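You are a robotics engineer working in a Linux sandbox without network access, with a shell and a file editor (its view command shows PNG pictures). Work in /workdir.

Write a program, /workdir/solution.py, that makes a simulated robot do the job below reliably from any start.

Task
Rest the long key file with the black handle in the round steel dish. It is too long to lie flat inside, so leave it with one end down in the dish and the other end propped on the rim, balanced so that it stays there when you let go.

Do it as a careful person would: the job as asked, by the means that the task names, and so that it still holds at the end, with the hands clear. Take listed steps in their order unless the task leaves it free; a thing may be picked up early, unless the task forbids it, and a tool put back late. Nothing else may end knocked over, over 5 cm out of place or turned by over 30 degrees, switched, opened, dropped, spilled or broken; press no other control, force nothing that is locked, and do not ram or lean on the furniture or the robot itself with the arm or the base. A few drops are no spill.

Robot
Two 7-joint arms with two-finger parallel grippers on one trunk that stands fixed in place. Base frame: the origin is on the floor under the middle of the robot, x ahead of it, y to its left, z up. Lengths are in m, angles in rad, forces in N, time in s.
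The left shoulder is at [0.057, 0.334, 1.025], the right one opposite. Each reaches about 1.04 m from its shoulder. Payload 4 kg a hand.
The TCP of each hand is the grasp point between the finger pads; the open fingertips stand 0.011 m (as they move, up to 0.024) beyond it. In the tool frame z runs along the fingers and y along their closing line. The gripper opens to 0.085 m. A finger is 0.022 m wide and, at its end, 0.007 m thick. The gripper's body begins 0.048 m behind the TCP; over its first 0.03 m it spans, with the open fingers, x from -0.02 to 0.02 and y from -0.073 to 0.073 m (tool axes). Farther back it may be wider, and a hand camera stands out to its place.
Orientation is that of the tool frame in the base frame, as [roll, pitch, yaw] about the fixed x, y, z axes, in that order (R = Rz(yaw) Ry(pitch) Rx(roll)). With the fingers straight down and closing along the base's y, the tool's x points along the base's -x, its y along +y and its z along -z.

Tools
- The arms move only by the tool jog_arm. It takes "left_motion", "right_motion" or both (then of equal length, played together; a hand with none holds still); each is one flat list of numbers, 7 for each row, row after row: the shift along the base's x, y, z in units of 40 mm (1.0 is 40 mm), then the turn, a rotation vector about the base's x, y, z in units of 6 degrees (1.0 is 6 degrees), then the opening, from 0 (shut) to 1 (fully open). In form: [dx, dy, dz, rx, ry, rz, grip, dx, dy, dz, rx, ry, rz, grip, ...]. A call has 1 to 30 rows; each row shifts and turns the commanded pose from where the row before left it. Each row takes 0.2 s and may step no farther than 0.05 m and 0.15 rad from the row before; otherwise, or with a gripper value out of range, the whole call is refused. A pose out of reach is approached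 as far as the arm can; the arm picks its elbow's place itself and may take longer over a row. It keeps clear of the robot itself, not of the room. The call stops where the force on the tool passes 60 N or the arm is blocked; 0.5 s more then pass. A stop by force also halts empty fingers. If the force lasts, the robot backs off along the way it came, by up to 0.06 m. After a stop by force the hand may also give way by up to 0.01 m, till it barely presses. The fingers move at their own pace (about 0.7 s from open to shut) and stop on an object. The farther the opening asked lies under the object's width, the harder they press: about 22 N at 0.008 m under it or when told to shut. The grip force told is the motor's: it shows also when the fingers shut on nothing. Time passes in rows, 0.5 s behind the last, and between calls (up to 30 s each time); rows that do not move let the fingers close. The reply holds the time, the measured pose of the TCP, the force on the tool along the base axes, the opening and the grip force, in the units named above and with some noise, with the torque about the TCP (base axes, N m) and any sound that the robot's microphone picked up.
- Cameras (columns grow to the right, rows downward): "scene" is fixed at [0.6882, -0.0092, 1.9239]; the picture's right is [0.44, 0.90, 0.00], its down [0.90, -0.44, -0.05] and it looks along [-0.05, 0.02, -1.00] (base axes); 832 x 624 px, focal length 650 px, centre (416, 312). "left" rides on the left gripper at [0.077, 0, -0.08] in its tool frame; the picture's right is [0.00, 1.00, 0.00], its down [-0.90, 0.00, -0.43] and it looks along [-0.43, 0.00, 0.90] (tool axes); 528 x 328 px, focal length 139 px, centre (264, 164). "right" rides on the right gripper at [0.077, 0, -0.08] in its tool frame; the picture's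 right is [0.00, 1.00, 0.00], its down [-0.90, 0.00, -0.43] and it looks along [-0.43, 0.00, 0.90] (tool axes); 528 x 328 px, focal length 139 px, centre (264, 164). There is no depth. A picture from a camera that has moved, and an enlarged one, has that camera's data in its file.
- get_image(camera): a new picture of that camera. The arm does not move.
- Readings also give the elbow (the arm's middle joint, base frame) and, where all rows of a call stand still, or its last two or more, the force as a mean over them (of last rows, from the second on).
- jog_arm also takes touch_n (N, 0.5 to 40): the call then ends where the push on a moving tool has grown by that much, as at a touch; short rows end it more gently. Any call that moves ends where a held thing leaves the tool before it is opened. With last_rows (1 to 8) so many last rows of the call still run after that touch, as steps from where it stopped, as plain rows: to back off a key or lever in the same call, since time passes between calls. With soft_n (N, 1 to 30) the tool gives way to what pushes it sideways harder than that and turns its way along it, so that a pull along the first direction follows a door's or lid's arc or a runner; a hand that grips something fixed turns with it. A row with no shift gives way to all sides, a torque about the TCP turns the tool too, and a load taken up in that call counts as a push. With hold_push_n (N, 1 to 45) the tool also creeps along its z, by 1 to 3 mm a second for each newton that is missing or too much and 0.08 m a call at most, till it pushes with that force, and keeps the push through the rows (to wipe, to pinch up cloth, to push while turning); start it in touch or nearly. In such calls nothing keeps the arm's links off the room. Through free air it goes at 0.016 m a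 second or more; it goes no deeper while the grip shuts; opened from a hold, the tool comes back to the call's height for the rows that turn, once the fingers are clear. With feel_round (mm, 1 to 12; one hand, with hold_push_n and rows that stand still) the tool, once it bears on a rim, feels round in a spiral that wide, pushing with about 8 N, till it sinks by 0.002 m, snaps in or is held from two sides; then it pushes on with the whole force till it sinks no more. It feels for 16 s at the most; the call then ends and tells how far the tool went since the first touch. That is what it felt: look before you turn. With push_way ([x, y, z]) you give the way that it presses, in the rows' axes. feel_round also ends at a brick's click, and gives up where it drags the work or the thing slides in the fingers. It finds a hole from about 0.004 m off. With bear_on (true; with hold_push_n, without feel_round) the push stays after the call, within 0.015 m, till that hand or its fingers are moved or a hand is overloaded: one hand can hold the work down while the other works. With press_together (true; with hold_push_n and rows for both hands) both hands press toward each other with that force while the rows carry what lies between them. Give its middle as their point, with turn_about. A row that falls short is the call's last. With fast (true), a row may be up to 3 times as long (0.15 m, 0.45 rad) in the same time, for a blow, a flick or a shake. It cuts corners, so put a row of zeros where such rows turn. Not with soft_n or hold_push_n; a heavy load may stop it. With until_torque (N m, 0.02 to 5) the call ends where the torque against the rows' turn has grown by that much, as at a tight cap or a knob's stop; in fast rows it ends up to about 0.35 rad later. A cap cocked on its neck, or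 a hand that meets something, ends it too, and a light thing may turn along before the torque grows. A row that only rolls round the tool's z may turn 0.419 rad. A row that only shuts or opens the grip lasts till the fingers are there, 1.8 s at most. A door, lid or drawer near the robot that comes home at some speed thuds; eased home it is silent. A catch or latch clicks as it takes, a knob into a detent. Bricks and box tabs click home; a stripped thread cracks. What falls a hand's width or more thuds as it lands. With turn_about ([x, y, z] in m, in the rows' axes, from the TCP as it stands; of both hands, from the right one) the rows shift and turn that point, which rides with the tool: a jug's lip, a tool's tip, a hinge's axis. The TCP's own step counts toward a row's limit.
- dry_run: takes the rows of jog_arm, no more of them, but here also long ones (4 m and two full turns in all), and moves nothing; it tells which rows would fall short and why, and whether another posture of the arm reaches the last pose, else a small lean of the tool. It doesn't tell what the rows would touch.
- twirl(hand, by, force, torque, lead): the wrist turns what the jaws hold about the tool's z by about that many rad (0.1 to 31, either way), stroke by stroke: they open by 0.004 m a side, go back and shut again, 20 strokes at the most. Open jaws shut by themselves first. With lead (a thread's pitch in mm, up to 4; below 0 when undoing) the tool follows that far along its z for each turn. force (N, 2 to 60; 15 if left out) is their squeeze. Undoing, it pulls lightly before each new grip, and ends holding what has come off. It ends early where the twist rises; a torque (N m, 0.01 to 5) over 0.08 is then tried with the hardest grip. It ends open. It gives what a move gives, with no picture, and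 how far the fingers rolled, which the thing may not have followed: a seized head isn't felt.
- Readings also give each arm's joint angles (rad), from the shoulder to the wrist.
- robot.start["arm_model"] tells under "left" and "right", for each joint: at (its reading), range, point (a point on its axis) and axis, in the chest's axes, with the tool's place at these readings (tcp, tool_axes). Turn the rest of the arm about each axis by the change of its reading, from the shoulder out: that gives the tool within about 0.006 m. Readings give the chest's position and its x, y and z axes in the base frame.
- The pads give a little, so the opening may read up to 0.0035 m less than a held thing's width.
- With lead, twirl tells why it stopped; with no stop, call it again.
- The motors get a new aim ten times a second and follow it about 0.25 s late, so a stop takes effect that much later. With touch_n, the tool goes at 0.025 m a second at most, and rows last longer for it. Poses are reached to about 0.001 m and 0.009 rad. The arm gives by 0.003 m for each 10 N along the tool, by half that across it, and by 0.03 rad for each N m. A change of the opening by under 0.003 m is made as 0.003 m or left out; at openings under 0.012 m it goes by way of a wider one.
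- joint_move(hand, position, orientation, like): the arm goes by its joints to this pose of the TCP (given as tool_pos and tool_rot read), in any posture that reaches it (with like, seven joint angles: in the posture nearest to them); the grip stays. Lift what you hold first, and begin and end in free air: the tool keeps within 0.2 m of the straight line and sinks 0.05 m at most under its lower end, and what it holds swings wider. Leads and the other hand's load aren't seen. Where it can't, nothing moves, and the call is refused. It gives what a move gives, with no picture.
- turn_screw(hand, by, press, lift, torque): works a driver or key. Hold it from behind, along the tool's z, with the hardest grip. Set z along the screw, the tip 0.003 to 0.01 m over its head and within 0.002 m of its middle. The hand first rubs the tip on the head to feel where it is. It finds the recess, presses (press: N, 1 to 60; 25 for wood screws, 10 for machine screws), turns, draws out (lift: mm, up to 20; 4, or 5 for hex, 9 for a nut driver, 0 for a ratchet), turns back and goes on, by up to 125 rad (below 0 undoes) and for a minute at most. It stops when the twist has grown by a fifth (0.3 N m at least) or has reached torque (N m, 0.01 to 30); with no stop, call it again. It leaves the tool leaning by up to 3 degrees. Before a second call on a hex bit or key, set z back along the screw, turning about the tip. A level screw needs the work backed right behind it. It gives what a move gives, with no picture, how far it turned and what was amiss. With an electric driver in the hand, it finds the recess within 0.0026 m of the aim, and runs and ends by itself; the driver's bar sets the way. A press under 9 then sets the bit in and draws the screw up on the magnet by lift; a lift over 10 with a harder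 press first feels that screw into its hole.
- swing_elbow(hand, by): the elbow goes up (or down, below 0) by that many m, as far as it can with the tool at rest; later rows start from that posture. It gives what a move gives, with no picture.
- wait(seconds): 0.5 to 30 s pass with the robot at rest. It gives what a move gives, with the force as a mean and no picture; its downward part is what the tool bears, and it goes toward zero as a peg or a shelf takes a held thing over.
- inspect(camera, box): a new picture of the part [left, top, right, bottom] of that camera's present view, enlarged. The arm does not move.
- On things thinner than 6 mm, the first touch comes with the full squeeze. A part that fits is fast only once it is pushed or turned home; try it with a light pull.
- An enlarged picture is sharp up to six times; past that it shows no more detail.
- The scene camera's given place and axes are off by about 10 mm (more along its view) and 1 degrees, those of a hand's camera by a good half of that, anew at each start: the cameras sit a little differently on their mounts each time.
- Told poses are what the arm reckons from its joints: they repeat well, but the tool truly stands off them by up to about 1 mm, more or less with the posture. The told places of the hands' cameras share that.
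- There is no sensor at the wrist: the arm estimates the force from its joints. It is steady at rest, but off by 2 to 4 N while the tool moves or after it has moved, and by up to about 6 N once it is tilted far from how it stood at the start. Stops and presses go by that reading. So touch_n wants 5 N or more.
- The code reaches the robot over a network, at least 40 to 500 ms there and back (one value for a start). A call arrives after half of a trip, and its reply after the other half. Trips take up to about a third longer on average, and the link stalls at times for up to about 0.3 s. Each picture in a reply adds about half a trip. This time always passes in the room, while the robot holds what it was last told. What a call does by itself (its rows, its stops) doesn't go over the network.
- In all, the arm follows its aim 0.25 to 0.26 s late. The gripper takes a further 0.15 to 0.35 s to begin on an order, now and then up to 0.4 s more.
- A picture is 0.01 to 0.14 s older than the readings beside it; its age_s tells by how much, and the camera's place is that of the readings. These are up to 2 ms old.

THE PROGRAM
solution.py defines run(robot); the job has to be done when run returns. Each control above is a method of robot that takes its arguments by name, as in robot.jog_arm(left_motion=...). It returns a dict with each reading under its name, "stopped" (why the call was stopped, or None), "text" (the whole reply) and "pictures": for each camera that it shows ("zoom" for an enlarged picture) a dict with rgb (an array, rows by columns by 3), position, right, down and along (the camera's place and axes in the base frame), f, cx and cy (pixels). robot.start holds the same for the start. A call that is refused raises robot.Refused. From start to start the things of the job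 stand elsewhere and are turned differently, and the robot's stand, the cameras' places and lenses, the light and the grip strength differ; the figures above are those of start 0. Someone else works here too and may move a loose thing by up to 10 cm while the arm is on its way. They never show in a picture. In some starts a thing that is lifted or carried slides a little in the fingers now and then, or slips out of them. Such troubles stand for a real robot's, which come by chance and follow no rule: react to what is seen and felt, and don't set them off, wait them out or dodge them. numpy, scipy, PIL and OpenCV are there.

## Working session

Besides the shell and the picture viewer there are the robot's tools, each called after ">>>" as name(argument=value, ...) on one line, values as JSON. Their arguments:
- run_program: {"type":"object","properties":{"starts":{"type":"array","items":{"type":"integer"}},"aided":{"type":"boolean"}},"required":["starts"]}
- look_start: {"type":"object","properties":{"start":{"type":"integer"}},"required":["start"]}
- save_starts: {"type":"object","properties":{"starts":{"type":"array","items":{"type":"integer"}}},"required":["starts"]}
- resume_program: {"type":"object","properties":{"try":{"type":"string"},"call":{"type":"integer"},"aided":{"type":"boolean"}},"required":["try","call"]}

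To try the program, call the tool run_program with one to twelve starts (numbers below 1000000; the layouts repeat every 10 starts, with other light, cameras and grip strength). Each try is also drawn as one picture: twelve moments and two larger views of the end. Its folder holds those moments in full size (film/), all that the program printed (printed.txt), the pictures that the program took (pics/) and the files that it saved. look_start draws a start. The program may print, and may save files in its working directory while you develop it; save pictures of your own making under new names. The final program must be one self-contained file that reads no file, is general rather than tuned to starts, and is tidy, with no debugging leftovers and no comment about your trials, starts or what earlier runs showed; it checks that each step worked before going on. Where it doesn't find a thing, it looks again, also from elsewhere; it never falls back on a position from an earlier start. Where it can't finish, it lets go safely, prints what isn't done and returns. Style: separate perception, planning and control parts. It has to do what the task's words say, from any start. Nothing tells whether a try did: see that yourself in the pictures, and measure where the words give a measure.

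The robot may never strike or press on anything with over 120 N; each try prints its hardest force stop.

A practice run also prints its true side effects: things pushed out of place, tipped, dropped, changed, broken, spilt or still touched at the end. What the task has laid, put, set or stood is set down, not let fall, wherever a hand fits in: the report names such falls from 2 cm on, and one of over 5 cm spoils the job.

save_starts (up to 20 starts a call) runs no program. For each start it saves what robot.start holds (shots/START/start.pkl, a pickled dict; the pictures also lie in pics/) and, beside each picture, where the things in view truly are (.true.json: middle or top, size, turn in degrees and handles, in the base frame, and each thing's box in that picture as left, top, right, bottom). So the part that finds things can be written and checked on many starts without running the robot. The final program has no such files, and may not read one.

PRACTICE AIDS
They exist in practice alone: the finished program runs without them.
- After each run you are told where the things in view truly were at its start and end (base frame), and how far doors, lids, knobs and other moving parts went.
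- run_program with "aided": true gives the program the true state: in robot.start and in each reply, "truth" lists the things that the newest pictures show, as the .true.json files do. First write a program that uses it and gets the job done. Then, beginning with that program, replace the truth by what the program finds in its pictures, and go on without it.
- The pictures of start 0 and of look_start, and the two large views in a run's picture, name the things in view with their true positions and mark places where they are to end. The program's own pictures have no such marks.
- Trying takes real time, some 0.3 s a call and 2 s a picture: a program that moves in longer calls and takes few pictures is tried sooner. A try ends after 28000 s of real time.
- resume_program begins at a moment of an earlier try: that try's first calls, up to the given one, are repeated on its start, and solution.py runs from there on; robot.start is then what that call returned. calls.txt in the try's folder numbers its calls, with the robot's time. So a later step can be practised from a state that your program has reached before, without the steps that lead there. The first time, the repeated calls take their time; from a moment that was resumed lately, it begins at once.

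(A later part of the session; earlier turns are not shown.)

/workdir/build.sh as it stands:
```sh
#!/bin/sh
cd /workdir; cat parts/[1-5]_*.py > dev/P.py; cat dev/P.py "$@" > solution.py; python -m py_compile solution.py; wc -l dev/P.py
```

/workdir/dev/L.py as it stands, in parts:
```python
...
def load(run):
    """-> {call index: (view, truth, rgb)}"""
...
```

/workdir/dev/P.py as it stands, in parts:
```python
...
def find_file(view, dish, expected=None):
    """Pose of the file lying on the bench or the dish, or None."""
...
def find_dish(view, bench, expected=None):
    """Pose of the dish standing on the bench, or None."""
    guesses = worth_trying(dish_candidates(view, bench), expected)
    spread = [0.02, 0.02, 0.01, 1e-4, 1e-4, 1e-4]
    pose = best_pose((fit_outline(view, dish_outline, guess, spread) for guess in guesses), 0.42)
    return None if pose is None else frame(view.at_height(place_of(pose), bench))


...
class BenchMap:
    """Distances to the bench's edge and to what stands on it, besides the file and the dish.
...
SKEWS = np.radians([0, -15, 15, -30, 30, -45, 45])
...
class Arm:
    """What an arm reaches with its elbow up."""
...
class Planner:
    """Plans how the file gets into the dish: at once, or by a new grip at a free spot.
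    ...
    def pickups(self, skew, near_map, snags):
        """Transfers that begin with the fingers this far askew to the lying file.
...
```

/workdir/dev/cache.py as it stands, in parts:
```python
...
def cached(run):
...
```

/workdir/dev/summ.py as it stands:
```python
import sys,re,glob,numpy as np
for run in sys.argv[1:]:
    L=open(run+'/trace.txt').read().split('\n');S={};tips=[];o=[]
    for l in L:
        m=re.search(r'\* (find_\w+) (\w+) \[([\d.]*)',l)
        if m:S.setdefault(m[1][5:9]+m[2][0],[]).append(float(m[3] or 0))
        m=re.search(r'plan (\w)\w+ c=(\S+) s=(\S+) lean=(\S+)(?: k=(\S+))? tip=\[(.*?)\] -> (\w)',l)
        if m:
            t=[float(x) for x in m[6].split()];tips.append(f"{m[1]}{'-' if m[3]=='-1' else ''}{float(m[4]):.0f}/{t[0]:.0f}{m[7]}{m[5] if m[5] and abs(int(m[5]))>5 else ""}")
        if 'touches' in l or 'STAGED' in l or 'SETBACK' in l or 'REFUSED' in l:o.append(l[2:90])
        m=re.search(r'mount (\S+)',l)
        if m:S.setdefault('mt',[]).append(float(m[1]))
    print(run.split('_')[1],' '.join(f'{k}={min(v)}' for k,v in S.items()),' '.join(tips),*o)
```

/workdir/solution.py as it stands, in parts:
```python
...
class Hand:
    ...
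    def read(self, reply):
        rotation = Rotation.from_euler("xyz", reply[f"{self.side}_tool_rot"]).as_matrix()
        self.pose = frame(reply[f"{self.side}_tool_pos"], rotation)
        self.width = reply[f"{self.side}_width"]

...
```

```bash
cd /workdir && python dev/summ.py runs/018_*; for r in runs/018_*; do grep -m1 -B3 -E " w 0.01[0-9]* " $r/trace.txt | cut -c1-100; echo; done
```

```text
start62 mt=0.96 dishV=0.95 fileV=0.94 fileH=0.95 heldH=0.85 dishH=0.74 r10/-0D45 r10/-0D45 r11/1D STAGED skew 45 touches [849.9] shift [-2.  2.  0.]
start63 mt=0.95 dishV=0.97 fileV=0.96 fileH=0.97 heldH=0.87 dishH=0.73 l10/0D-45 l10/0D-45 l11/1D STAGED skew 45 touches [849.7] shift [ 2. 18.  0.]
start66 mt=0.95 dishV=0.79 fileV=0.96 fileH=0.97 heldH=0.83 dishH=0.69 r20/0D45 r20/0D45 r21/-2D STAGED skew 45 touches [848.9] shift [12. 16.  0.]
start69 mt=0.92 dishV=0.97 fileV=0.95 fileH=0.96 heldH=0.83 dishH=0.76 l20/0D-45 l20/0D-45 l21/-1D STAGED skew 45 touches [850.2] shift [-20. -18.   0.]
start70 mt=0.95 dishV=0.87 fileV=0.96 fileH=0.96 heldH=0.73 dishH=0.74 l10/0s-45 l10/0s-45 l11/0s r20/0D r20/0D r21/-0D STAGED skew 45 touches [849.2] shift [-14. -30.   0.]
start74 mt=0.91 dishV=0.96 fileV=0.97 fileH=0.92 heldH=0.79 dishH=0.66 l10/-0s45 l10/-0s45 l11/3s r20/0D r20/0D r20/-0D STAGED skew 45 touches [849.5] shift [ 10. -22.   0.]
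start77 mt=0.94 dishV=0.91 fileV=0.94 fileH=0.82 heldH=0.84 dishH=0.79 l-20/0s45 l-20/0s45 l-12/10s r20/0D r20/0D r21/-1D STAGED skew 45 touches [851.7] shift [-8.  2.  0.]
start78 mt=0.89 dishV=0.91 fileV=0.97 fileH=0.97 heldH=0.84 dishH=0.68 r10/0D-45 r10/0D-45 r12/-0D STAGED skew 45 touches [850.8] shift [10. 14.  0.]
14   jog r 23 T t 43.2 [0.6113, 0.1041, 0.8693] w 0.0644 0.4 F [-0.6, -1.9, 1.6] q [ 0.5  1.  -0.5  
15   jog r 10 T t 45.3 [0.6112, 0.104, 0.8693] w 0.0644 0.1 F [-0.4, -1.3, 1.9] q [ 0.5  1.  -0.5  0
16   jog r 1  t 46.2 [0.6112, 0.1041, 0.8761] w 0.0644 0.1 F [-1.1, -1.3, -0.4] q [ 0.5  1.  -0.5  0
17   jog r 3  t 48.5 [0.6116, 0.104, 0.8763] w 0.018 38.7 F [-1.4, -1.3, -0.2] q [ 0.5  1.  -0.5  0.

13   jog l 24 T t 40.5 [0.6426, 0.2027, 0.8688] w 0.0645 0.5 F [0.3, 0.6, 3.2] q [ 0.2  0.8 -0.1  1.
14   jog l 9 T t 42.4 [0.6416, 0.2027, 0.8691] w 0.0645 0.3 F [-0.4, 0.4, 2.6] q [ 0.2  0.8 -0.1  1.
15   jog l 1  t 43.4 [0.6416, 0.2027, 0.8758] w 0.0645 0.0 F [0.1, 0.0, 1.1] q [ 0.2  0.8 -0.1  1.2 
16   jog l 3  t 45.4 [0.6413, 0.2028, 0.8758] w 0.018 38.9 F [0.4, -0.1, 1.5] q [ 0.2  0.8 -0.1  1.2

13   jog r 23 T t 41.5 [0.6428, 0.0719, 0.8693] w 0.0642 0.3 F [0.7, -0.3, 3.1] q [ 0.6  1.  -0.3  0
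14   jog r 10 T t 43.6 [0.6428, 0.0719, 0.8693] w 0.0642 0.1 F [1.2, 0.5, 2.9] q [ 0.6  1.  -0.3  0.
15   jog r 1  t 44.5 [0.6425, 0.0721, 0.8762] w 0.0642 0.1 F [-0.1, -0.2, -1.1] q [ 0.6  1.  -0.3  0
16   jog r 3  t 46.4 [0.6427, 0.0721, 0.8765] w 0.0179 35.5 F [0.7, -0.3, 2.1] q [ 0.6  1.  -0.3  0.

13   jog l 23 T t 38.5 [0.6802, 0.1448, 0.8707] w 0.0644 0.0 F [-1.0, 0.7, 1.3] q [ 0.2  0.8 -0.2  1
14   jog l 9 T t 40.2 [0.6801, 0.1445, 0.8706] w 0.0644 0.1 F [-1.1, 0.8, 0.9] q [ 0.2  0.8 -0.2  1.
15   jog l 1  t 41.1 [0.6803, 0.1453, 0.8775] w 0.0644 0.0 F [-0.7, -0.3, -2.0] q [ 0.2  0.8 -0.2  1
16   jog l 3  t 43.1 [0.6803, 0.1452, 0.8777] w 0.0179 30.1 F [0.0, -0.2, -1.3] q [ 0.2  0.8 -0.2  1

13   jog l 23 T t 37.4 [0.7334, 0.2489, 0.8687] w 0.0644 0.1 F [-1.2, 1.9, 2.3] q [ 0.2  1.  -0.   0
14   jog l 9 T t 39.6 [0.7339, 0.2486, 0.8686] w 0.0644 1.2 F [-0.8, 0.7, 1.6] q [ 0.2  1.  -0.   0.
15   jog l 1  t 40.3 [0.7333, 0.2489, 0.8748] w 0.0644 0.1 F [1.2, 1.5, 0.4] q [ 0.2  1.  -0.   0.9 
16   jog l 3  t 42.5 [0.7331, 0.249, 0.875] w 0.0179 21.7 F [1.0, 0.8, 0.1] q [ 0.2  1.  -0.   0.9  

14   jog l 23 T t 41.7 [0.697, 0.3057, 0.869] w 0.0643 0.4 F [1.0, -0.1, 2.7] q [-0.2  1.  -0.6  0.8
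15   jog l 9 T t 43.6 [0.6969, 0.3052, 0.869] w 0.0643 0.4 F [0.3, -0.6, 2.1] q [-0.2  1.  -0.5  0.8
16   jog l 1  t 44.4 [0.6966, 0.3067, 0.8759] w 0.0643 0.0 F [0.8, 0.1, -1.0] q [-0.2  1.  -0.6  0.8
17   jog l 3  t 46.5 [0.6967, 0.3065, 0.876] w 0.0179 38.0 F [0.6, 0.5, -1.2] q [-0.2  1.  -0.6  0.8

13   jog l 24 T t 38.2 [0.7884, 0.2241, 0.8728] w 0.0644 0.2 F [-2.2, -1.1, 1.8] q [-0.1  1.  -0.4  
14   jog l 12 T t 40.6 [0.7891, 0.2239, 0.8725] w 0.0644 0.0 F [-0.2, -0.9, 1.2] q [-0.1  1.  -0.4  
15   jog l 1  t 41.4 [0.788, 0.2232, 0.8794] w 0.0644 0.2 F [1.5, -0.4, -0.6] q [-0.1  1.  -0.4  0.8
16   jog l 3  t 43.5 [0.7879, 0.2241, 0.8792] w 0.018 32.3 F [1.0, 0.0, -1.3] q [-0.1  1.  -0.4  0.8

13   jog r 23 T t 42.5 [0.5668, 0.066, 0.8701] w 0.0644 0.5 F [-1.0, 0.0, 2.1] q [ 0.4  0.9 -0.6  1.
14   jog r 9 T t 44.4 [0.567, 0.0658, 0.8702] w 0.0644 0.1 F [-1.3, -0.5, 0.9] q [ 0.4  0.9 -0.6  1.
15   jog r 1  t 45.3 [0.567, 0.0669, 0.877] w 0.0644 0.1 F [-1.2, -0.7, -1.4] q [ 0.4  0.9 -0.6  1.2
16   jog r 3  t 47.6 [0.567, 0.0661, 0.8769] w 0.018 42.0 F [-1.4, -0.4, -1.6] q [ 0.4  0.9 -0.6  1.
```

```bash
cd /workdir && ./build.sh && python - <<'E'
import ast,re,collections
src=open('solution.py').read();t=ast.parse(src)
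names=set()
for n in ast.walk(t):
    if isinstance(n,(ast.FunctionDef,ast.ClassDef)):names.add(n.name)
    if isinstance(n,ast.Name) and isinstance(n.ctx,ast.Store):names.add(n.id)
    if isinstance(n,ast.Attribute) and isinstance(n.ctx,ast.Store):names.add(n.attr)
    if isinstance(n,ast.alias):names.add((n.asname or n.name))
    if isinstance(n,ast.arg):names.add(n.arg)
used=set()
for n in ast.walk(t):
    if isinstance(n,ast.Name) and isinstance(n.ctx,ast.Load):used.add(n.id)
    if isinstance(n,ast.Attribute) and isinstance(n.ctx,ast.Load):used.add(n.attr)
print('unused',names-used)
for f in ast.walk(t):
    if isinstance(f,ast.FunctionDef):
        st={n.id for n in ast.walk(f) if isinstance(n,ast.Name) and isinstance(n.ctx,ast.Store)}|{a.arg for a in f.args.args}
        ld={n.id for n in ast.walk(f) if isinstance(n,ast.Name) and isinstance(n.ctx,ast.Load)}
        if st-ld-{'_'}:print(f.name,st-ld-{'_'})
print(re.findall(r'.*(?:truth|open\(|pickle|trial|debug|start \d|sleep).*',src))
E
cat dev/cache.py | head -30; ls shots | wc -l
```

```text
1210 dev/P.py
unused {'run', '_'}
[]
import sys;sys.path.insert(0,'/workdir/dev')
from L import *
import L,os,re
def pose_of(T):
    f=T['key file'];edge=60<f['tilt']<120
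    pitch=np.arcsin(max(0,f['foot_top_z'][1]-f['foot_top_z'][0]-(.018 if edge else .015))/.225)
    R=attitude(np.radians(f['yaw']),pitch,np.pi/2*edge);return frame(f['centre']-R[:,0]*.0475,R)
def cached(run):
    fn=f'/workdir/tmp/c_{os.path.basename(run)}.pkl'
    if not os.path.exists(fn):
        out={}
        for i,(v,T,rgb) in load(run).items():
            d={k:x for k,x in v.__dict__.items() if k in('pose','focal','centre','eye','tool','opening')};out[i]=(d,T,rgb)
        pickle.dump(out,open(fn,'wb'))
    for i,(d,T,rgb) in pickle.load(open(fn,'rb')).items():
        P=d['pose'];v=View(dict(right=P[:3,0],down=P[:3,1],along=P[:3,2],position=P[:3,3],f=d['focal'],cx=0,cy=0,rgb=rgb));v.__dict__.update(d)
        if 'eye' in d:v.__class__=HandView
        yield i,v,T,rgb
60
```

```bash
cd /workdir && cat > dev/t_noskew.py <<'E'
import sys,time;sys.path.insert(0,'/workdir/dev')
from cache import *
for k in range(10):
    run=f'runs/010_start1{k}';st=pickle.load(open(run+'/log.pkl','rb'))[0][2];A=[Arm(st,h) for h in('left','right')]
    v=next(v for i,v,T,rgb in cached(run));D=find_dish(v,.85);f=find_file(v,D);m=BenchMap(v,f,D)
    t0=time.process_time();p=Planner(A,m,f,D,0)
    print(k,[(round(np.degrees(s)),round(float(min(t.cost for t in p.pickups(s,m,[]))),2)) for s in SKEWS],round(time.process_time()-t0,1))
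E
python dev/t_noskew.py
```

```text
0 [(0, 1.42), (-15, 2.64), (15, 2.76), (-30, 2.91), (30, 3.22), (-45, 3.37), (45, 3.75)] 2.1
1 [(0, 0.44), (-15, 1.91), (15, 2.07), (-30, 2.43), (30, 2.81), (-45, 2.96), (45, 3.6)] 0.9
2 [(0, 0.22), (-15, 1.81), (15, 1.74), (-30, 2.35), (30, 2.26), (-45, 3.21), (45, 2.78)] 1.4
3 [(0, 0.43), (-15, 1.83), (15, 2.14), (-30, 2.29), (30, 4.11), (-45, 2.94), (45, 5.63)] 1.1
4 [(0, 1.22), (-15, 2.75), (15, 2.75), (-30, 3.27), (30, 3.22), (-45, 3.8), (45, 3.56)] 1.5
5 [(0, 0.82), (-15, 2.42), (15, 2.42), (-30, 2.95), (30, 2.95), (-45, 3.47), (45, 3.48)] 1.6
6 [(0, 0.73), (-15, 2.27), (15, 2.27), (-30, 2.8), (30, 2.77), (-45, 3.54), (45, 2.83)] 1.5
7 [(0, 2.08), (-15, 4.09), (15, 4.11), (-30, 4.5), (30, 3.79), (-45, 5.41), (45, 6.15)] 1.2
8 [(0, 0.21), (-15, 1.73), (15, 1.73), (-30, 2.25), (30, 2.43), (-45, 2.78), (45, 3.27)] 1.3
9 [(0, 0.32), (-15, 1.85), (15, 1.85), (-30, 2.37), (30, 2.39), (-45, 2.89), (45, 3.18)] 1.1
```

>>> run_program(starts=[31410,27181,16182,57723,14144,69315,30106,86607,22368,91599,400020,777771])

```text
start 31410: the program ran to its end; ended at 135 s after 57 calls; force stops 0; side effects: none; picture: runs/019_start31410/film.png
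truly, at the start (base frame, m): key file middle [0.734, 0.301, 0.857], turned 92.0 degrees; steel parts dish middle [0.846, -0.142, 0.871], turned -50.0 degrees
truly, at the end (base frame, m): key file middle [0.886, -0.111, 0.89], turned 37.0 degrees; steel parts dish middle [0.846, -0.142, 0.871], turned -50.0 degrees
truly, parts that move: main bench cells drawer slides from 0 (shut) to 320 (open) mm: 0 at the start, 0 to 0 on the way, 0 at the end; rekeyable cylinder plug turns from 0 (shut) to 90 (open) degrees: 0 at the start, 0 to 0 on the way, 0 at the end; practice cylinder plug turns from 0 (shut) to 90 (open) degrees: 0 at the start, 0 to 0 on the way, 0 at the end; rekey set button slides from 0 (shut) to 3 (open) mm: -0 at the start, -0 to -0 on the way, -0 at the end; tweezers arm turns from 0 (shut) to 3 (open) degrees: -0 at the start, -0 to -0 on the way, -0 at the end; main bench picks drawer slides from 0 (shut) to 320 (open) mm: 0 at the start, 0 to 0 on the way, 0 at the end; ignition plug turns from 0 (shut) to 90 (open) degrees: 0 at the start, 0 to 0 on the way, 0 at the end
Done: the file rests with its handle in the dish and its blade on the rim.

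start 27181: the program ran to its end; ended at 80 s after 31 calls; force stops 0; side effects: none; picture: runs/019_start27181/film.png
truly, at the start (base frame, m): key file middle [0.624, 0.425, 0.857], turned 103.0 degrees; steel parts dish middle [0.739, 0.002, 0.871], turned 5.0 degrees; main bench picks drawer middle [0.727, -0.106, 0.74], slid to 0.0 (shut 0.0, open 0.32)
truly, at the end (base frame, m): key file middle [0.79, 0.008, 0.89], turned 7.0 degrees; steel parts dish middle [0.739, 0.002, 0.871], turned 5.0 degrees
truly, parts that move: main bench picks drawer slides from 0 (shut) to 320 (open) mm: 0 at the start, 0 to 0 on the way, 0 at the end; main bench cells drawer slides from 0 (shut) to 320 (open) mm: 0 at the start, 0 to 0 on the way, 0 at the end; tweezers arm turns from 0 (shut) to 3 (open) degrees: -0 at the start, -0 to -0 on the way, -0 at the end; main bench car blanks drawer slides from 0 (shut) to 320 (open) mm: 0 at the start, 0 to 0 on the way, 0 at the end
Done: the file rests with its handle in the dish and its blade on the rim.

start 16182: the program ran to its end; ended at 76 s after 31 calls; force stops 0; side effects: none; picture: runs/019_start16182/film.png
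truly, at the start (base frame, m): key file middle [0.661, 0.113, 0.857], turned 6.0 degrees; steel parts dish middle [0.705, -0.307, 0.871], turned 49.0 degrees; pinning tweezers middle [0.837, 0.599, 0.853], turned -86.0 degrees
truly, at the end (base frame, m): key file middle [0.755, -0.301, 0.89], turned 7.0 degrees; steel parts dish middle [0.705, -0.307, 0.871], turned 49.0 degrees
truly, parts that move: main bench cells drawer slides from 0 (shut) to 320 (open) mm: 0 at the start, 0 to 0 on the way, 0 at the end; main bench picks drawer slides from 0 (shut) to 320 (open) mm: 0 at the start, 0 to 0 on the way, 0 at the end
Done: the file rests with its handle in the dish and its blade on the rim.

start 57723: the program ran to its end; ended at 75 s after 31 calls; force stops 0; side effects: none; picture: runs/019_start57723/film.png
truly, at the start (base frame, m): key file middle [0.63, 0.253, 0.857], turned 107.0 degrees; steel parts dish middle [0.672, -0.127, 0.871], turned 110.0 degrees
truly, at the end (base frame, m): key file middle [0.722, -0.134, 0.89], turned -8.0 degrees; steel parts dish middle [0.672, -0.127, 0.871], turned 110.0 degrees
truly, parts that move: main bench cells drawer slides from 0 (shut) to 320 (open) mm: 0 at the start, 0 to 0 on the way, 0 at the end; main bench picks drawer slides from 0 (shut) to 320 (open) mm: 0 at the start, 0 to 0 on the way, 0 at the end; tweezers arm turns from 0 (shut) to 3 (open) degrees: -0 at the start, -0 to -0 on the way, -0 at the end; ignition plug turns from 0 (shut) to 90 (open) degrees: 0 at the start, 0 to 0 on the way, 0 at the end
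Done: the file rests with its handle in the dish and its blade on the rim.

start 14144: the program ran to its end; ended at 122 s after 55 calls; force stops 0; side effects: none; picture: runs/019_start14144/film.png
truly, at the start (base frame, m): key file middle [0.651, 0.282, 0.857], turned -156.0 degrees; steel parts dish middle [0.76, -0.211, 0.871], turned -2.0 degrees
truly, at the end (base frame, m): key file middle [0.786, -0.165, 0.891], turned 60.0 degrees; steel parts dish middle [0.76, -0.211, 0.871], turned -2.0 degrees
truly, parts that move: main bench cells drawer slides from 0 (shut) to 320 (open) mm: 0 at the start, 0 to 0 on the way, 0 at the end; tweezers arm turns from 0 (shut) to 3 (open) degrees: -0 at the start, -0 to -0 on the way, -0 at the end; rekeyable cylinder plug turns from 0 (shut) to 90 (open) degrees: 0 at the start, 0 to 0 on the way, 0 at the end; main bench picks drawer slides from 0 (shut) to 320 (open) mm: 0 at the start, 0 to 0 on the way, 0 at the end; practice cylinder plug turns from 0 (shut) to 90 (open) degrees: 0 at the start, 0 to 0 on the way, 0 at the end
Done: the file rests with its handle in the dish and its blade on the rim.

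start 69315: the program ran to its end; ended at 84 s after 31 calls; force stops 0; side effects: none; picture: runs/019_start69315/film.png
truly, at the start (base frame, m): key file middle [0.712, 0.287, 0.857], turned 38.0 degrees; steel parts dish middle [0.708, -0.33, 0.871], turned -167.0 degrees
truly, at the end (base frame, m): key file middle [0.748, -0.299, 0.89], turned 37.0 degrees; steel parts dish middle [0.708, -0.33, 0.871], turned -167.0 degrees
truly, parts that move: main bench cells drawer slides from 0 (shut) to 320 (open) mm: 0 at the start, 0 to 0 on the way, 0 at the end; main bench picks drawer slides from 0 (shut) to 320 (open) mm: 0 at the start, 0 to 0 on the way, 0 at the end; tweezers arm turns from 0 (shut) to 3 (open) degrees: -0 at the start, -0 to -0 on the way, -0 at the end
Done: the file rests with its handle in the dish and its blade on the rim.

start 30106: the program ran to its end; ended at 77 s after 32 calls; force stops 0; side effects: none; picture: runs/019_start30106/film.png
truly, at the start (base frame, m): key file middle [0.668, 0.022, 0.857], turned -69.0 degrees; steel parts dish middle [0.631, -0.349, 0.871], turned 152.0 degrees
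truly, at the end (base frame, m): key file middle [0.672, -0.379, 0.89], turned -37.0 degrees; steel parts dish middle [0.631, -0.349, 0.871], turned 152.0 degrees
truly, parts that move: main bench cells drawer slides from 0 (shut) to 320 (open) mm: 0 at the start, 0 to 0 on the way, 0 at the end; main bench picks drawer slides from 0 (shut) to 320 (open) mm: 0 at the start, 0 to 0 on the way, 0 at the end
Done: the file rests with its handle in the dish and its blade on the rim.

start 86607: the program ran to its end; ended at 140 s after 55 calls; force stops 0; side effects: none; picture: runs/019_start86607/film.png
truly, at the start (base frame, m): key file middle [0.748, 0.219, 0.857], turned 178.0 degrees; steel parts dish middle [0.85, -0.178, 0.871], turned -130.0 degrees
truly, at the end (base frame, m): key file middle [0.89, -0.147, 0.89], turned 38.0 degrees; steel parts dish middle [0.85, -0.178, 0.871], turned -130.0 degrees
truly, parts that move: main bench cells drawer slides from 0 (shut) to 320 (open) mm: 0 at the start, 0 to 0 on the way, 0 at the end; rekey set button slides from 0 (shut) to 3 (open) mm: -0 at the start, -0 to -0 on the way, -0 at the end; practice cylinder plug turns from 0 (shut) to 90 (open) degrees: 0 at the start, 0 to 0 on the way, 0 at the end; tweezers arm turns from 0 (shut) to 3 (open) degrees: -0 at the start, -0 to -0 on the way, -0 at the end; main bench picks drawer slides from 0 (shut) to 320 (open) mm: 0 at the start, 0 to 0 on the way, 0 at the end; ignition plug turns from 0 (shut) to 90 (open) degrees: 0 at the start, 0 to 0 on the way, 0 at the end
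Done: the file rests with its handle in the dish and its blade on the rim.

start 22368: the program ran to its end; ended at 78 s after 31 calls; force stops 0; side effects: none; picture: runs/019_start22368/film.png
truly, at the start (base frame, m): key file middle [0.559, 0.116, 0.857], turned 102.0 degrees; steel parts dish middle [0.776, -0.148, 0.871], turned 26.0 degrees; door key middle [0.769, 0.169, 0.851], turned -90.0 degrees
truly, at the end (base frame, m): key file middle [0.807, -0.107, 0.89], turned 53.0 degrees; steel parts dish middle [0.776, -0.148, 0.871], turned 26.0 degrees
truly, parts that move: main bench picks drawer slides from 0 (shut) to 320 (open) mm: 0 at the start, 0 to 0 on the way, 0 at the end; main bench cells drawer slides from 0 (shut) to 320 (open) mm: 0 at the start, 0 to 0 on the way, 0 at the end
Done: the file rests with its handle in the dish and its blade on the rim.

start 91599: the program ran to its end; ended at 85 s after 34 calls; force stops 0; side effects: none; picture: runs/019_start91599/film.png
truly, at the start (base frame, m): key file middle [0.723, 0.175, 0.857], turned 42.0 degrees; steel parts dish middle [0.691, -0.142, 0.871], turned -62.0 degrees
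truly, at the end (base frame, m): key file middle [0.741, -0.141, 0.89], turned 0.0 degrees; steel parts dish middle [0.691, -0.142, 0.871], turned -62.0 degrees
truly, parts that move: main bench cells drawer slides from 0 (shut) to 320 (open) mm: 0 at the start, 0 to 0 on the way, 0 at the end; main bench picks drawer slides from 0 (shut) to 320 (open) mm: 0 at the start, 0 to 0 on the way, 0 at the end
Done: the file rests with its handle in the dish and its blade on the rim.

start 400020: the program ran to its end; ended at 144 s after 54 calls; force stops 0; side effects: none; picture: runs/019_start400020/film.png
truly, at the start (base frame, m): key file middle [0.735, 0.3, 0.857], turned 92.0 degrees; steel parts dish middle [0.846, -0.142, 0.871], turned -50.0 degrees; main bench picks drawer middle [0.677, -0.156, 0.74], slid to 0.0 (shut 0.0, open 0.32)
truly, at the end (base frame, m): key file middle [0.887, -0.11, 0.89], turned 38.0 degrees; steel parts dish middle [0.846, -0.142, 0.871], turned -50.0 degrees
truly, parts that move: main bench picks drawer slides from 0 (shut) to 320 (open) mm: 0 at the start, 0 to 0 on the way, 0 at the end; main bench cells drawer slides from 0 (shut) to 320 (open) mm: 0 at the start, 0 to 0 on the way, 0 at the end; tweezers arm turns from 0 (shut) to 3 (open) degrees: -0 at the start, -0 to -0 on the way, -0 at the end; practice cylinder plug turns from 0 (shut) to 90 (open) degrees: 0 at the start, 0 to 0 on the way, 0 at the end; ignition plug turns from 0 (shut) to 90 (open) degrees: 0 at the start, 0 to 0 on the way, 0 at the end
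Done: the file rests with its handle in the dish and its blade on the rim.

start 777771: the program ran to its end; ended at 77 s after 31 calls; force stops 0; side effects: none; picture: runs/019_start777771/film.png
truly, at the start (base frame, m): key file middle [0.624, 0.425, 0.857], turned 103.0 degrees; steel parts dish middle [0.739, 0.002, 0.871], turned 5.0 degrees; main bench cells drawer middle [0.727, 0.332, 0.74], slid to 0.0 (shut 0.0, open 0.32)
truly, at the end (base frame, m): key file middle [0.79, 0.009, 0.89], turned 7.0 degrees; steel parts dish middle [0.739, 0.002, 0.871], turned 5.0 degrees
truly, parts that move: main bench cells drawer slides from 0 (shut) to 320 (open) mm: 0 at the start, 0 to 0 on the way, 0 at the end; tweezers arm turns from 0 (shut) to 3 (open) degrees: -0 at the start, -0 to -0 on the way, -0 at the end; main bench car blanks drawer slides from 0 (shut) to 320 (open) mm: 0 at the start, 0 to 0 on the way, 0 at the end; main bench picks drawer slides from 0 (shut) to 320 (open) mm: 0 at the start, 0 to 0 on the way, 0 at the end; practice cylinder plug turns from 0 (shut) to 90 (open) degrees: 0 at the start, 0 to 0 on the way, 0 at the end
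Done: the file rests with its handle in the dish and its blade on the rim.
```

```bash
cd /workdir && ls runs/019_start31410 runs/019_start31410/film runs/019_start31410/pics | head -70; cat runs/019_start31410/pics/$(ls runs/019_start31410/pics | grep scene.json | tail -1)
```

```text
runs/019_start31410:
calls.txt
film
film.png
pics
printed.txt
solution.py

runs/019_start31410/film:
00_0s.png
01_16s.png
02_27s.png
03_45s.png
04_56s.png
05_67s.png
06_77s.png
07_90s.png
08_103s.png
09_121s.png
10_135s.png
11_135s.png

runs/019_start31410/pics:
000_left.json
000_left.png
000_right.json
000_right.png
000_scene.json
000_scene.png
001_zoom.json
001_zoom.png
004_zoom.json
004_zoom.png
007_scene.json
007_scene.png
011_left.json
011_left.png
016_left.json
016_left.png
027_left.json
027_left.png
029_left.json
029_left.png
032_left.json
032_left.png
043_scene.json
043_scene.png
047_right.json
047_right.png
051_right.json
051_right.png
058_right.json
058_right.png
061_right.json
061_right.png
063_right.json
063_right.png
075_scene.json
075_scene.png
{"position": [0.8498, 0.4673, 1.9532], "right": [-0.6563, 0.7545, 0.0], "down": [0.684, 0.5951, -0.4219], "along": [-0.3183, -0.2769, -0.9066], "f": 616.8, "cx": 416.0, "cy": 312.0, "age_s": 0.08}
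```

View /workdir/runs/019_start86607/film.png

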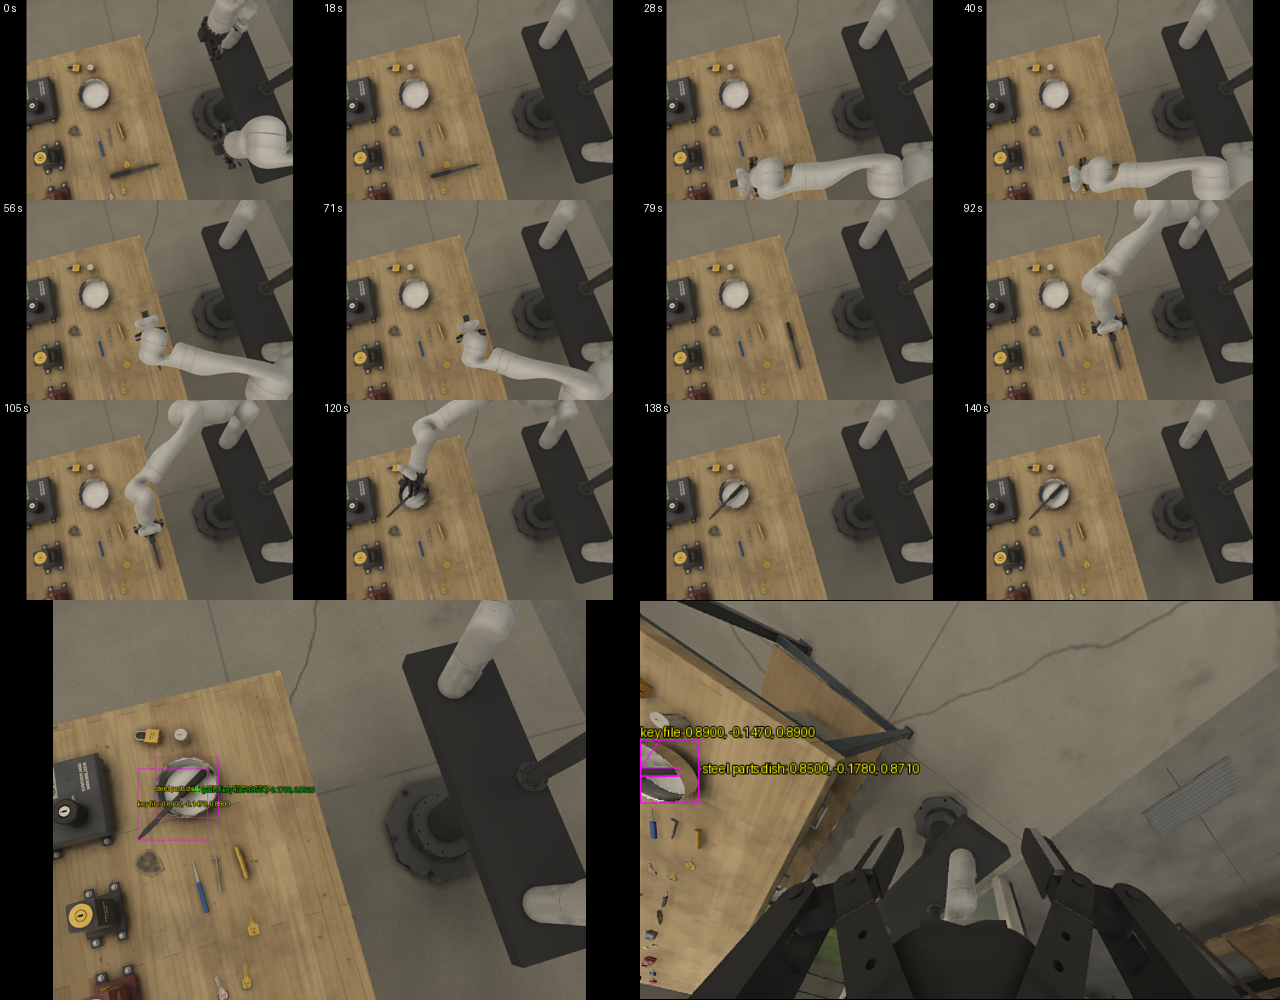

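>>> run_program(starts=[200,201,202,203,204,205,206,207,208,209,214,217])

```text
start 200: the program ran to its end; ended at 136 s after 54 calls; force stops 0; side effects: none; picture: runs/020_start200/film.png
truly, at the start (base frame, m): key file middle [0.735, 0.3, 0.857], turned 92.0 degrees; steel parts dish middle [0.846, -0.142, 0.871], turned -50.0 degrees; main bench picks drawer middle [0.677, -0.156, 0.74], slid to 0.0 (shut 0.0, open 0.32)
truly, at the end (base frame, m): key file middle [0.887, -0.111, 0.89], turned 38.0 degrees; steel parts dish middle [0.846, -0.142, 0.871], turned -50.0 degrees
truly, parts that move: main bench picks drawer slides from 0 (shut) to 320 (open) mm: 0 at the start, 0 to 0 on the way, 0 at the end; main bench cells drawer slides from 0 (shut) to 320 (open) mm: 0 at the start, 0 to 0 on the way, 0 at the end; tweezers arm turns from 0 (shut) to 3 (open) degrees: -0 at the start, -0 to -0 on the way, -0 at the end; practice cylinder plug turns from 0 (shut) to 90 (open) degrees: 0 at the start, 0 to 0 on the way, 0 at the end; ignition plug turns from 0 (shut) to 90 (open) degrees: 0 at the start, 0 to 0 on the way, 0 at the end
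Done: the file rests with its handle in the dish and its blade on the rim.

start 201: the program ran to its end; ended at 76 s after 32 calls; force stops 0; side effects: none; picture: runs/020_start201/film.png
truly, at the start (base frame, m): key file middle [0.624, 0.425, 0.857], turned 103.0 degrees; steel parts dish middle [0.739, 0.002, 0.871], turned 5.0 degrees
truly, at the end (base frame, m): key file middle [0.79, 0.008, 0.89], turned 7.0 degrees; steel parts dish middle [0.739, 0.002, 0.871], turned 5.0 degrees
truly, parts that move: main bench cells drawer slides from 0 (shut) to 320 (open) mm: 0 at the start, 0 to 0 on the way, 0 at the end; tweezers arm turns from 0 (shut) to 3 (open) degrees: -0 at the start, -0 to -0 on the way, -0 at the end; main bench car blanks drawer slides from 0 (shut) to 320 (open) mm: 0 at the start, 0 to 0 on the way, 0 at the end; main bench picks drawer slides from 0 (shut) to 320 (open) mm: 0 at the start, 0 to 0 on the way, 0 at the end; practice cylinder plug turns from 0 (shut) to 90 (open) degrees: 0 at the start, 0 to 0 on the way, 0 at the end; ignition plug turns from 0 (shut) to 90 (open) degrees: 0 at the start, 0 to 0 on the way, 0 at the end
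Done: the file rests with its handle in the dish and its blade on the rim.

start 202: the program ran to its end; ended at 76 s after 32 calls; force stops 0; side effects: none; picture: runs/020_start202/film.png
truly, at the start (base frame, m): key file middle [0.661, 0.112, 0.857], turned 6.0 degrees; steel parts dish middle [0.705, -0.307, 0.871], turned 49.0 degrees
truly, at the end (base frame, m): key file middle [0.711, -0.256, 0.89], turned 83.0 degrees; steel parts dish middle [0.705, -0.307, 0.871], turned 49.0 degrees
truly, parts that move: main bench cells drawer slides from 0 (shut) to 320 (open) mm: 0 at the start, 0 to 0 on the way, 0 at the end; main bench picks drawer slides from 0 (shut) to 320 (open) mm: 0 at the start, 0 to 0 on the way, 0 at the end
Done: the file rests with its handle in the dish and its blade on the rim.

start 203: the program ran to its end; ended at 73 s after 31 calls; force stops 0; side effects: none; picture: runs/020_start203/film.png
truly, at the start (base frame, m): key file middle [0.63, 0.253, 0.857], turned 107.0 degrees; steel parts dish middle [0.672, -0.127, 0.871], turned 110.0 degrees; door key middle [0.698, 0.169, 0.851], turned -90.0 degrees; plug follower middle [0.688, 0.03, 0.856], turned -84.0 degrees; door key middle [0.738, 0.279, 0.851], turned -98.0 degrees; main bench picks drawer middle [0.677, -0.156, 0.74], slid to 0.0 (shut 0.0, open 0.32)
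truly, at the end (base frame, m): key file middle [0.722, -0.134, 0.89], turned -7.0 degrees; steel parts dish middle [0.672, -0.127, 0.871], turned 110.0 degrees
truly, parts that move: main bench picks drawer slides from 0 (shut) to 320 (open) mm: 0 at the start, 0 to 0 on the way, 0 at the end; main bench cells drawer slides from 0 (shut) to 320 (open) mm: 0 at the start, 0 to 0 on the way, 0 at the end; tweezers arm turns from 0 (shut) to 3 (open) degrees: -0 at the start, -0 to -0 on the way, -0 at the end
Done: the file rests with its handle in the dish and its blade on the rim.

start 204: the program ran to its end; ended at 125 s after 56 calls; force stops 0; side effects: none; picture: runs/020_start204/film.png
truly, at the start (base frame, m): key file middle [0.652, 0.282, 0.857], turned -156.0 degrees; steel parts dish middle [0.76, -0.211, 0.871], turned -2.0 degrees
truly, at the end (base frame, m): key file middle [0.787, -0.167, 0.89], turned 60.0 degrees; steel parts dish middle [0.76, -0.211, 0.871], turned -2.0 degrees
truly, parts that move: main bench cells drawer slides from 0 (shut) to 320 (open) mm: 0 at the start, 0 to 0 on the way, 0 at the end; tweezers arm turns from 0 (shut) to 3 (open) degrees: -0 at the start, -0 to -0 on the way, -0 at the end; main bench car blanks drawer slides from 0 (shut) to 320 (open) mm: 0 at the start, 0 to 0 on the way, 0 at the end; main bench picks drawer slides from 0 (shut) to 320 (open) mm: 0 at the start, 0 to 0 on the way, 0 at the end; ignition plug turns from 0 (shut) to 90 (open) degrees: 0 at the start, 0 to 0 on the way, 0 at the end; practice cylinder plug turns from 0 (shut) to 90 (open) degrees: 0 at the start, 0 to 0 on the way, 0 at the end
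Done: the file rests with its handle in the dish and its blade on the rim.

start 205: the program ran to its end; ended at 118 s after 54 calls; force stops 0; side effects: none; picture: runs/020_start205/film.png
truly, at the start (base frame, m): key file middle [0.712, 0.287, 0.857], turned 38.0 degrees; steel parts dish middle [0.708, -0.33, 0.871], turned -167.0 degrees
truly, at the end (base frame, m): key file middle [0.744, -0.294, 0.89], turned 45.0 degrees; steel parts dish middle [0.708, -0.33, 0.871], turned -167.0 degrees
truly, parts that move: main bench cells drawer slides from 0 (shut) to 320 (open) mm: 0 at the start, 0 to 0 on the way, 0 at the end; main bench picks drawer slides from 0 (shut) to 320 (open) mm: 0 at the start, 0 to 0 on the way, 0 at the end
Done: the file rests with its handle in the dish and its blade on the rim.

start 206: the program ran to its end; ended at 82 s after 32 calls; force stops 0; side effects: none; picture: runs/020_start206/film.png
truly, at the start (base frame, m): key file middle [0.668, 0.022, 0.857], turned -69.0 degrees; steel parts dish middle [0.631, -0.349, 0.871], turned 152.0 degrees
truly, at the end (base frame, m): key file middle [0.671, -0.379, 0.89], turned -37.0 degrees; steel parts dish middle [0.631, -0.349, 0.871], turned 152.0 degrees
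truly, parts that move: main bench cells drawer slides from 0 (shut) to 320 (open) mm: 0 at the start, 0 to 0 on the way, 0 at the end; main bench picks drawer slides from 0 (shut) to 320 (open) mm: 0 at the start, 0 to 0 on the way, 0 at the end
Done: the file rests with its handle in the dish and its blade on the rim.

start 207: the program ran to its end; ended at 127 s after 55 calls; force stops 0; side effects: none; picture: runs/020_start207/film.png
truly, at the start (base frame, m): key file middle [0.747, 0.22, 0.857], turned 178.0 degrees; steel parts dish middle [0.85, -0.178, 0.871], turned -130.0 degrees
truly, at the end (base frame, m): key file middle [0.891, -0.146, 0.89], turned 37.0 degrees; steel parts dish middle [0.85, -0.178, 0.871], turned -130.0 degrees
truly, parts that move: main bench cells drawer slides from 0 (shut) to 320 (open) mm: 0 at the start, 0 to 0 on the way, 0 at the end; rekeyable cylinder plug turns from 0 (shut) to 90 (open) degrees: 0 at the start, 0 to 0 on the way, 0 at the end; rekey set button slides from 0 (shut) to 3 (open) mm: -0 at the start, -0 to -0 on the way, -0 at the end; practice cylinder plug turns from 0 (shut) to 90 (open) degrees: 0 at the start, 0 to 0 on the way, 0 at the end; main bench picks drawer slides from 0 (shut) to 320 (open) mm: 0 at the start, 0 to 0 on the way, 0 at the end; ignition plug turns from 0 (shut) to 90 (open) degrees: 0 at the start, 0 to 0 on the way, 0 at the end
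Done: the file rests with its handle in the dish and its blade on the rim.

start 208: the program ran to its end; ended at 89 s after 32 calls; force stops 0; side effects: none; picture: runs/020_start208/film.png
truly, at the start (base frame, m): key file middle [0.559, 0.116, 0.857], turned 102.0 degrees; steel parts dish middle [0.776, -0.148, 0.871], turned 26.0 degrees; door key middle [0.769, 0.169, 0.851], turned -90.0 degrees; plug follower middle [0.759, 0.03, 0.856], turned -84.0 degrees
truly, at the end (base frame, m): key file middle [0.807, -0.107, 0.89], turned 53.0 degrees; steel parts dish middle [0.776, -0.148, 0.871], turned 26.0 degrees
truly, parts that move: main bench picks drawer slides from 0 (shut) to 320 (open) mm: 0 at the start, 0 to 0 on the way, 0 at the end; main bench cells drawer slides from 0 (shut) to 320 (open) mm: 0 at the start, 0 to 0 on the way, 0 at the end
Done: the file rests with its handle in the dish and its blade on the rim.

start 209: the program ran to its end; ended at 77 s after 32 calls; force stops 0; side effects: none; picture: runs/020_start209/film.png
truly, at the start (base frame, m): key file middle [0.723, 0.175, 0.857], turned 42.0 degrees; steel parts dish middle [0.691, -0.142, 0.871], turned -62.0 degrees
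truly, at the end (base frame, m): key file middle [0.741, -0.142, 0.89], turned 0.0 degrees; steel parts dish middle [0.691, -0.142, 0.871], turned -62.0 degrees
truly, parts that move: main bench cells drawer slides from 0 (shut) to 320 (open) mm: 0 at the start, 0 to 0 on the way, 0 at the end; main bench picks drawer slides from 0 (shut) to 320 (open) mm: 0 at the start, 0 to 0 on the way, 0 at the end
Done: the file rests with its handle in the dish and its blade on the rim.

start 214: the program ran to its end; ended at 140 s after 56 calls; force stops 0; side effects: none; picture: runs/020_start214/film.png
truly, at the start (base frame, m): key file middle [0.652, 0.282, 0.857], turned -156.0 degrees; steel parts dish middle [0.76, -0.211, 0.871], turned -2.0 degrees
truly, at the end (base frame, m): key file middle [0.779, -0.163, 0.89], turned 67.0 degrees; steel parts dish middle [0.76, -0.211, 0.871], turned -2.0 degrees
truly, parts that move: main bench cells drawer slides from 0 (shut) to 320 (open) mm: 0 at the start, 0 to 0 on the way, 0 at the end; tweezers arm turns from 0 (shut) to 3 (open) degrees: -0 at the start, -0 to -0 on the way, -0 at the end; main bench car blanks drawer slides from 0 (shut) to 320 (open) mm: 0 at the start, 0 to 0 on the way, 0 at the end; main bench picks drawer slides from 0 (shut) to 320 (open) mm: 0 at the start, 0 to 0 on the way, 0 at the end
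Done: the file rests with its handle in the dish and its blade on the rim.

start 217: the program ran to its end; ended at 147 s after 56 calls; force stops 0; side effects: none; picture: runs/020_start217/film.png
truly, at the start (base frame, m): key file middle [0.748, 0.219, 0.857], turned 178.0 degrees; steel parts dish middle [0.85, -0.178, 0.871], turned -130.0 degrees
truly, at the end (base frame, m): key file middle [0.89, -0.147, 0.89], turned 37.0 degrees; steel parts dish middle [0.85, -0.178, 0.871], turned -130.0 degrees
truly, parts that move: main bench cells drawer slides from 0 (shut) to 320 (open) mm: 0 at the start, 0 to 0 on the way, 0 at the end; tweezers arm turns from 0 (shut) to 3 (open) degrees: -0 at the start, -0 to -0 on the way, -0 at the end; main bench picks drawer slides from 0 (shut) to 320 (open) mm: 0 at the start, 0 to 0 on the way, 0 at the end; ignition plug turns from 0 (shut) to 90 (open) degrees: 0 at the start, 0 to 0 on the way, 0 at the end
Done: the file rests with its handle in the dish and its blade on the rim.
```

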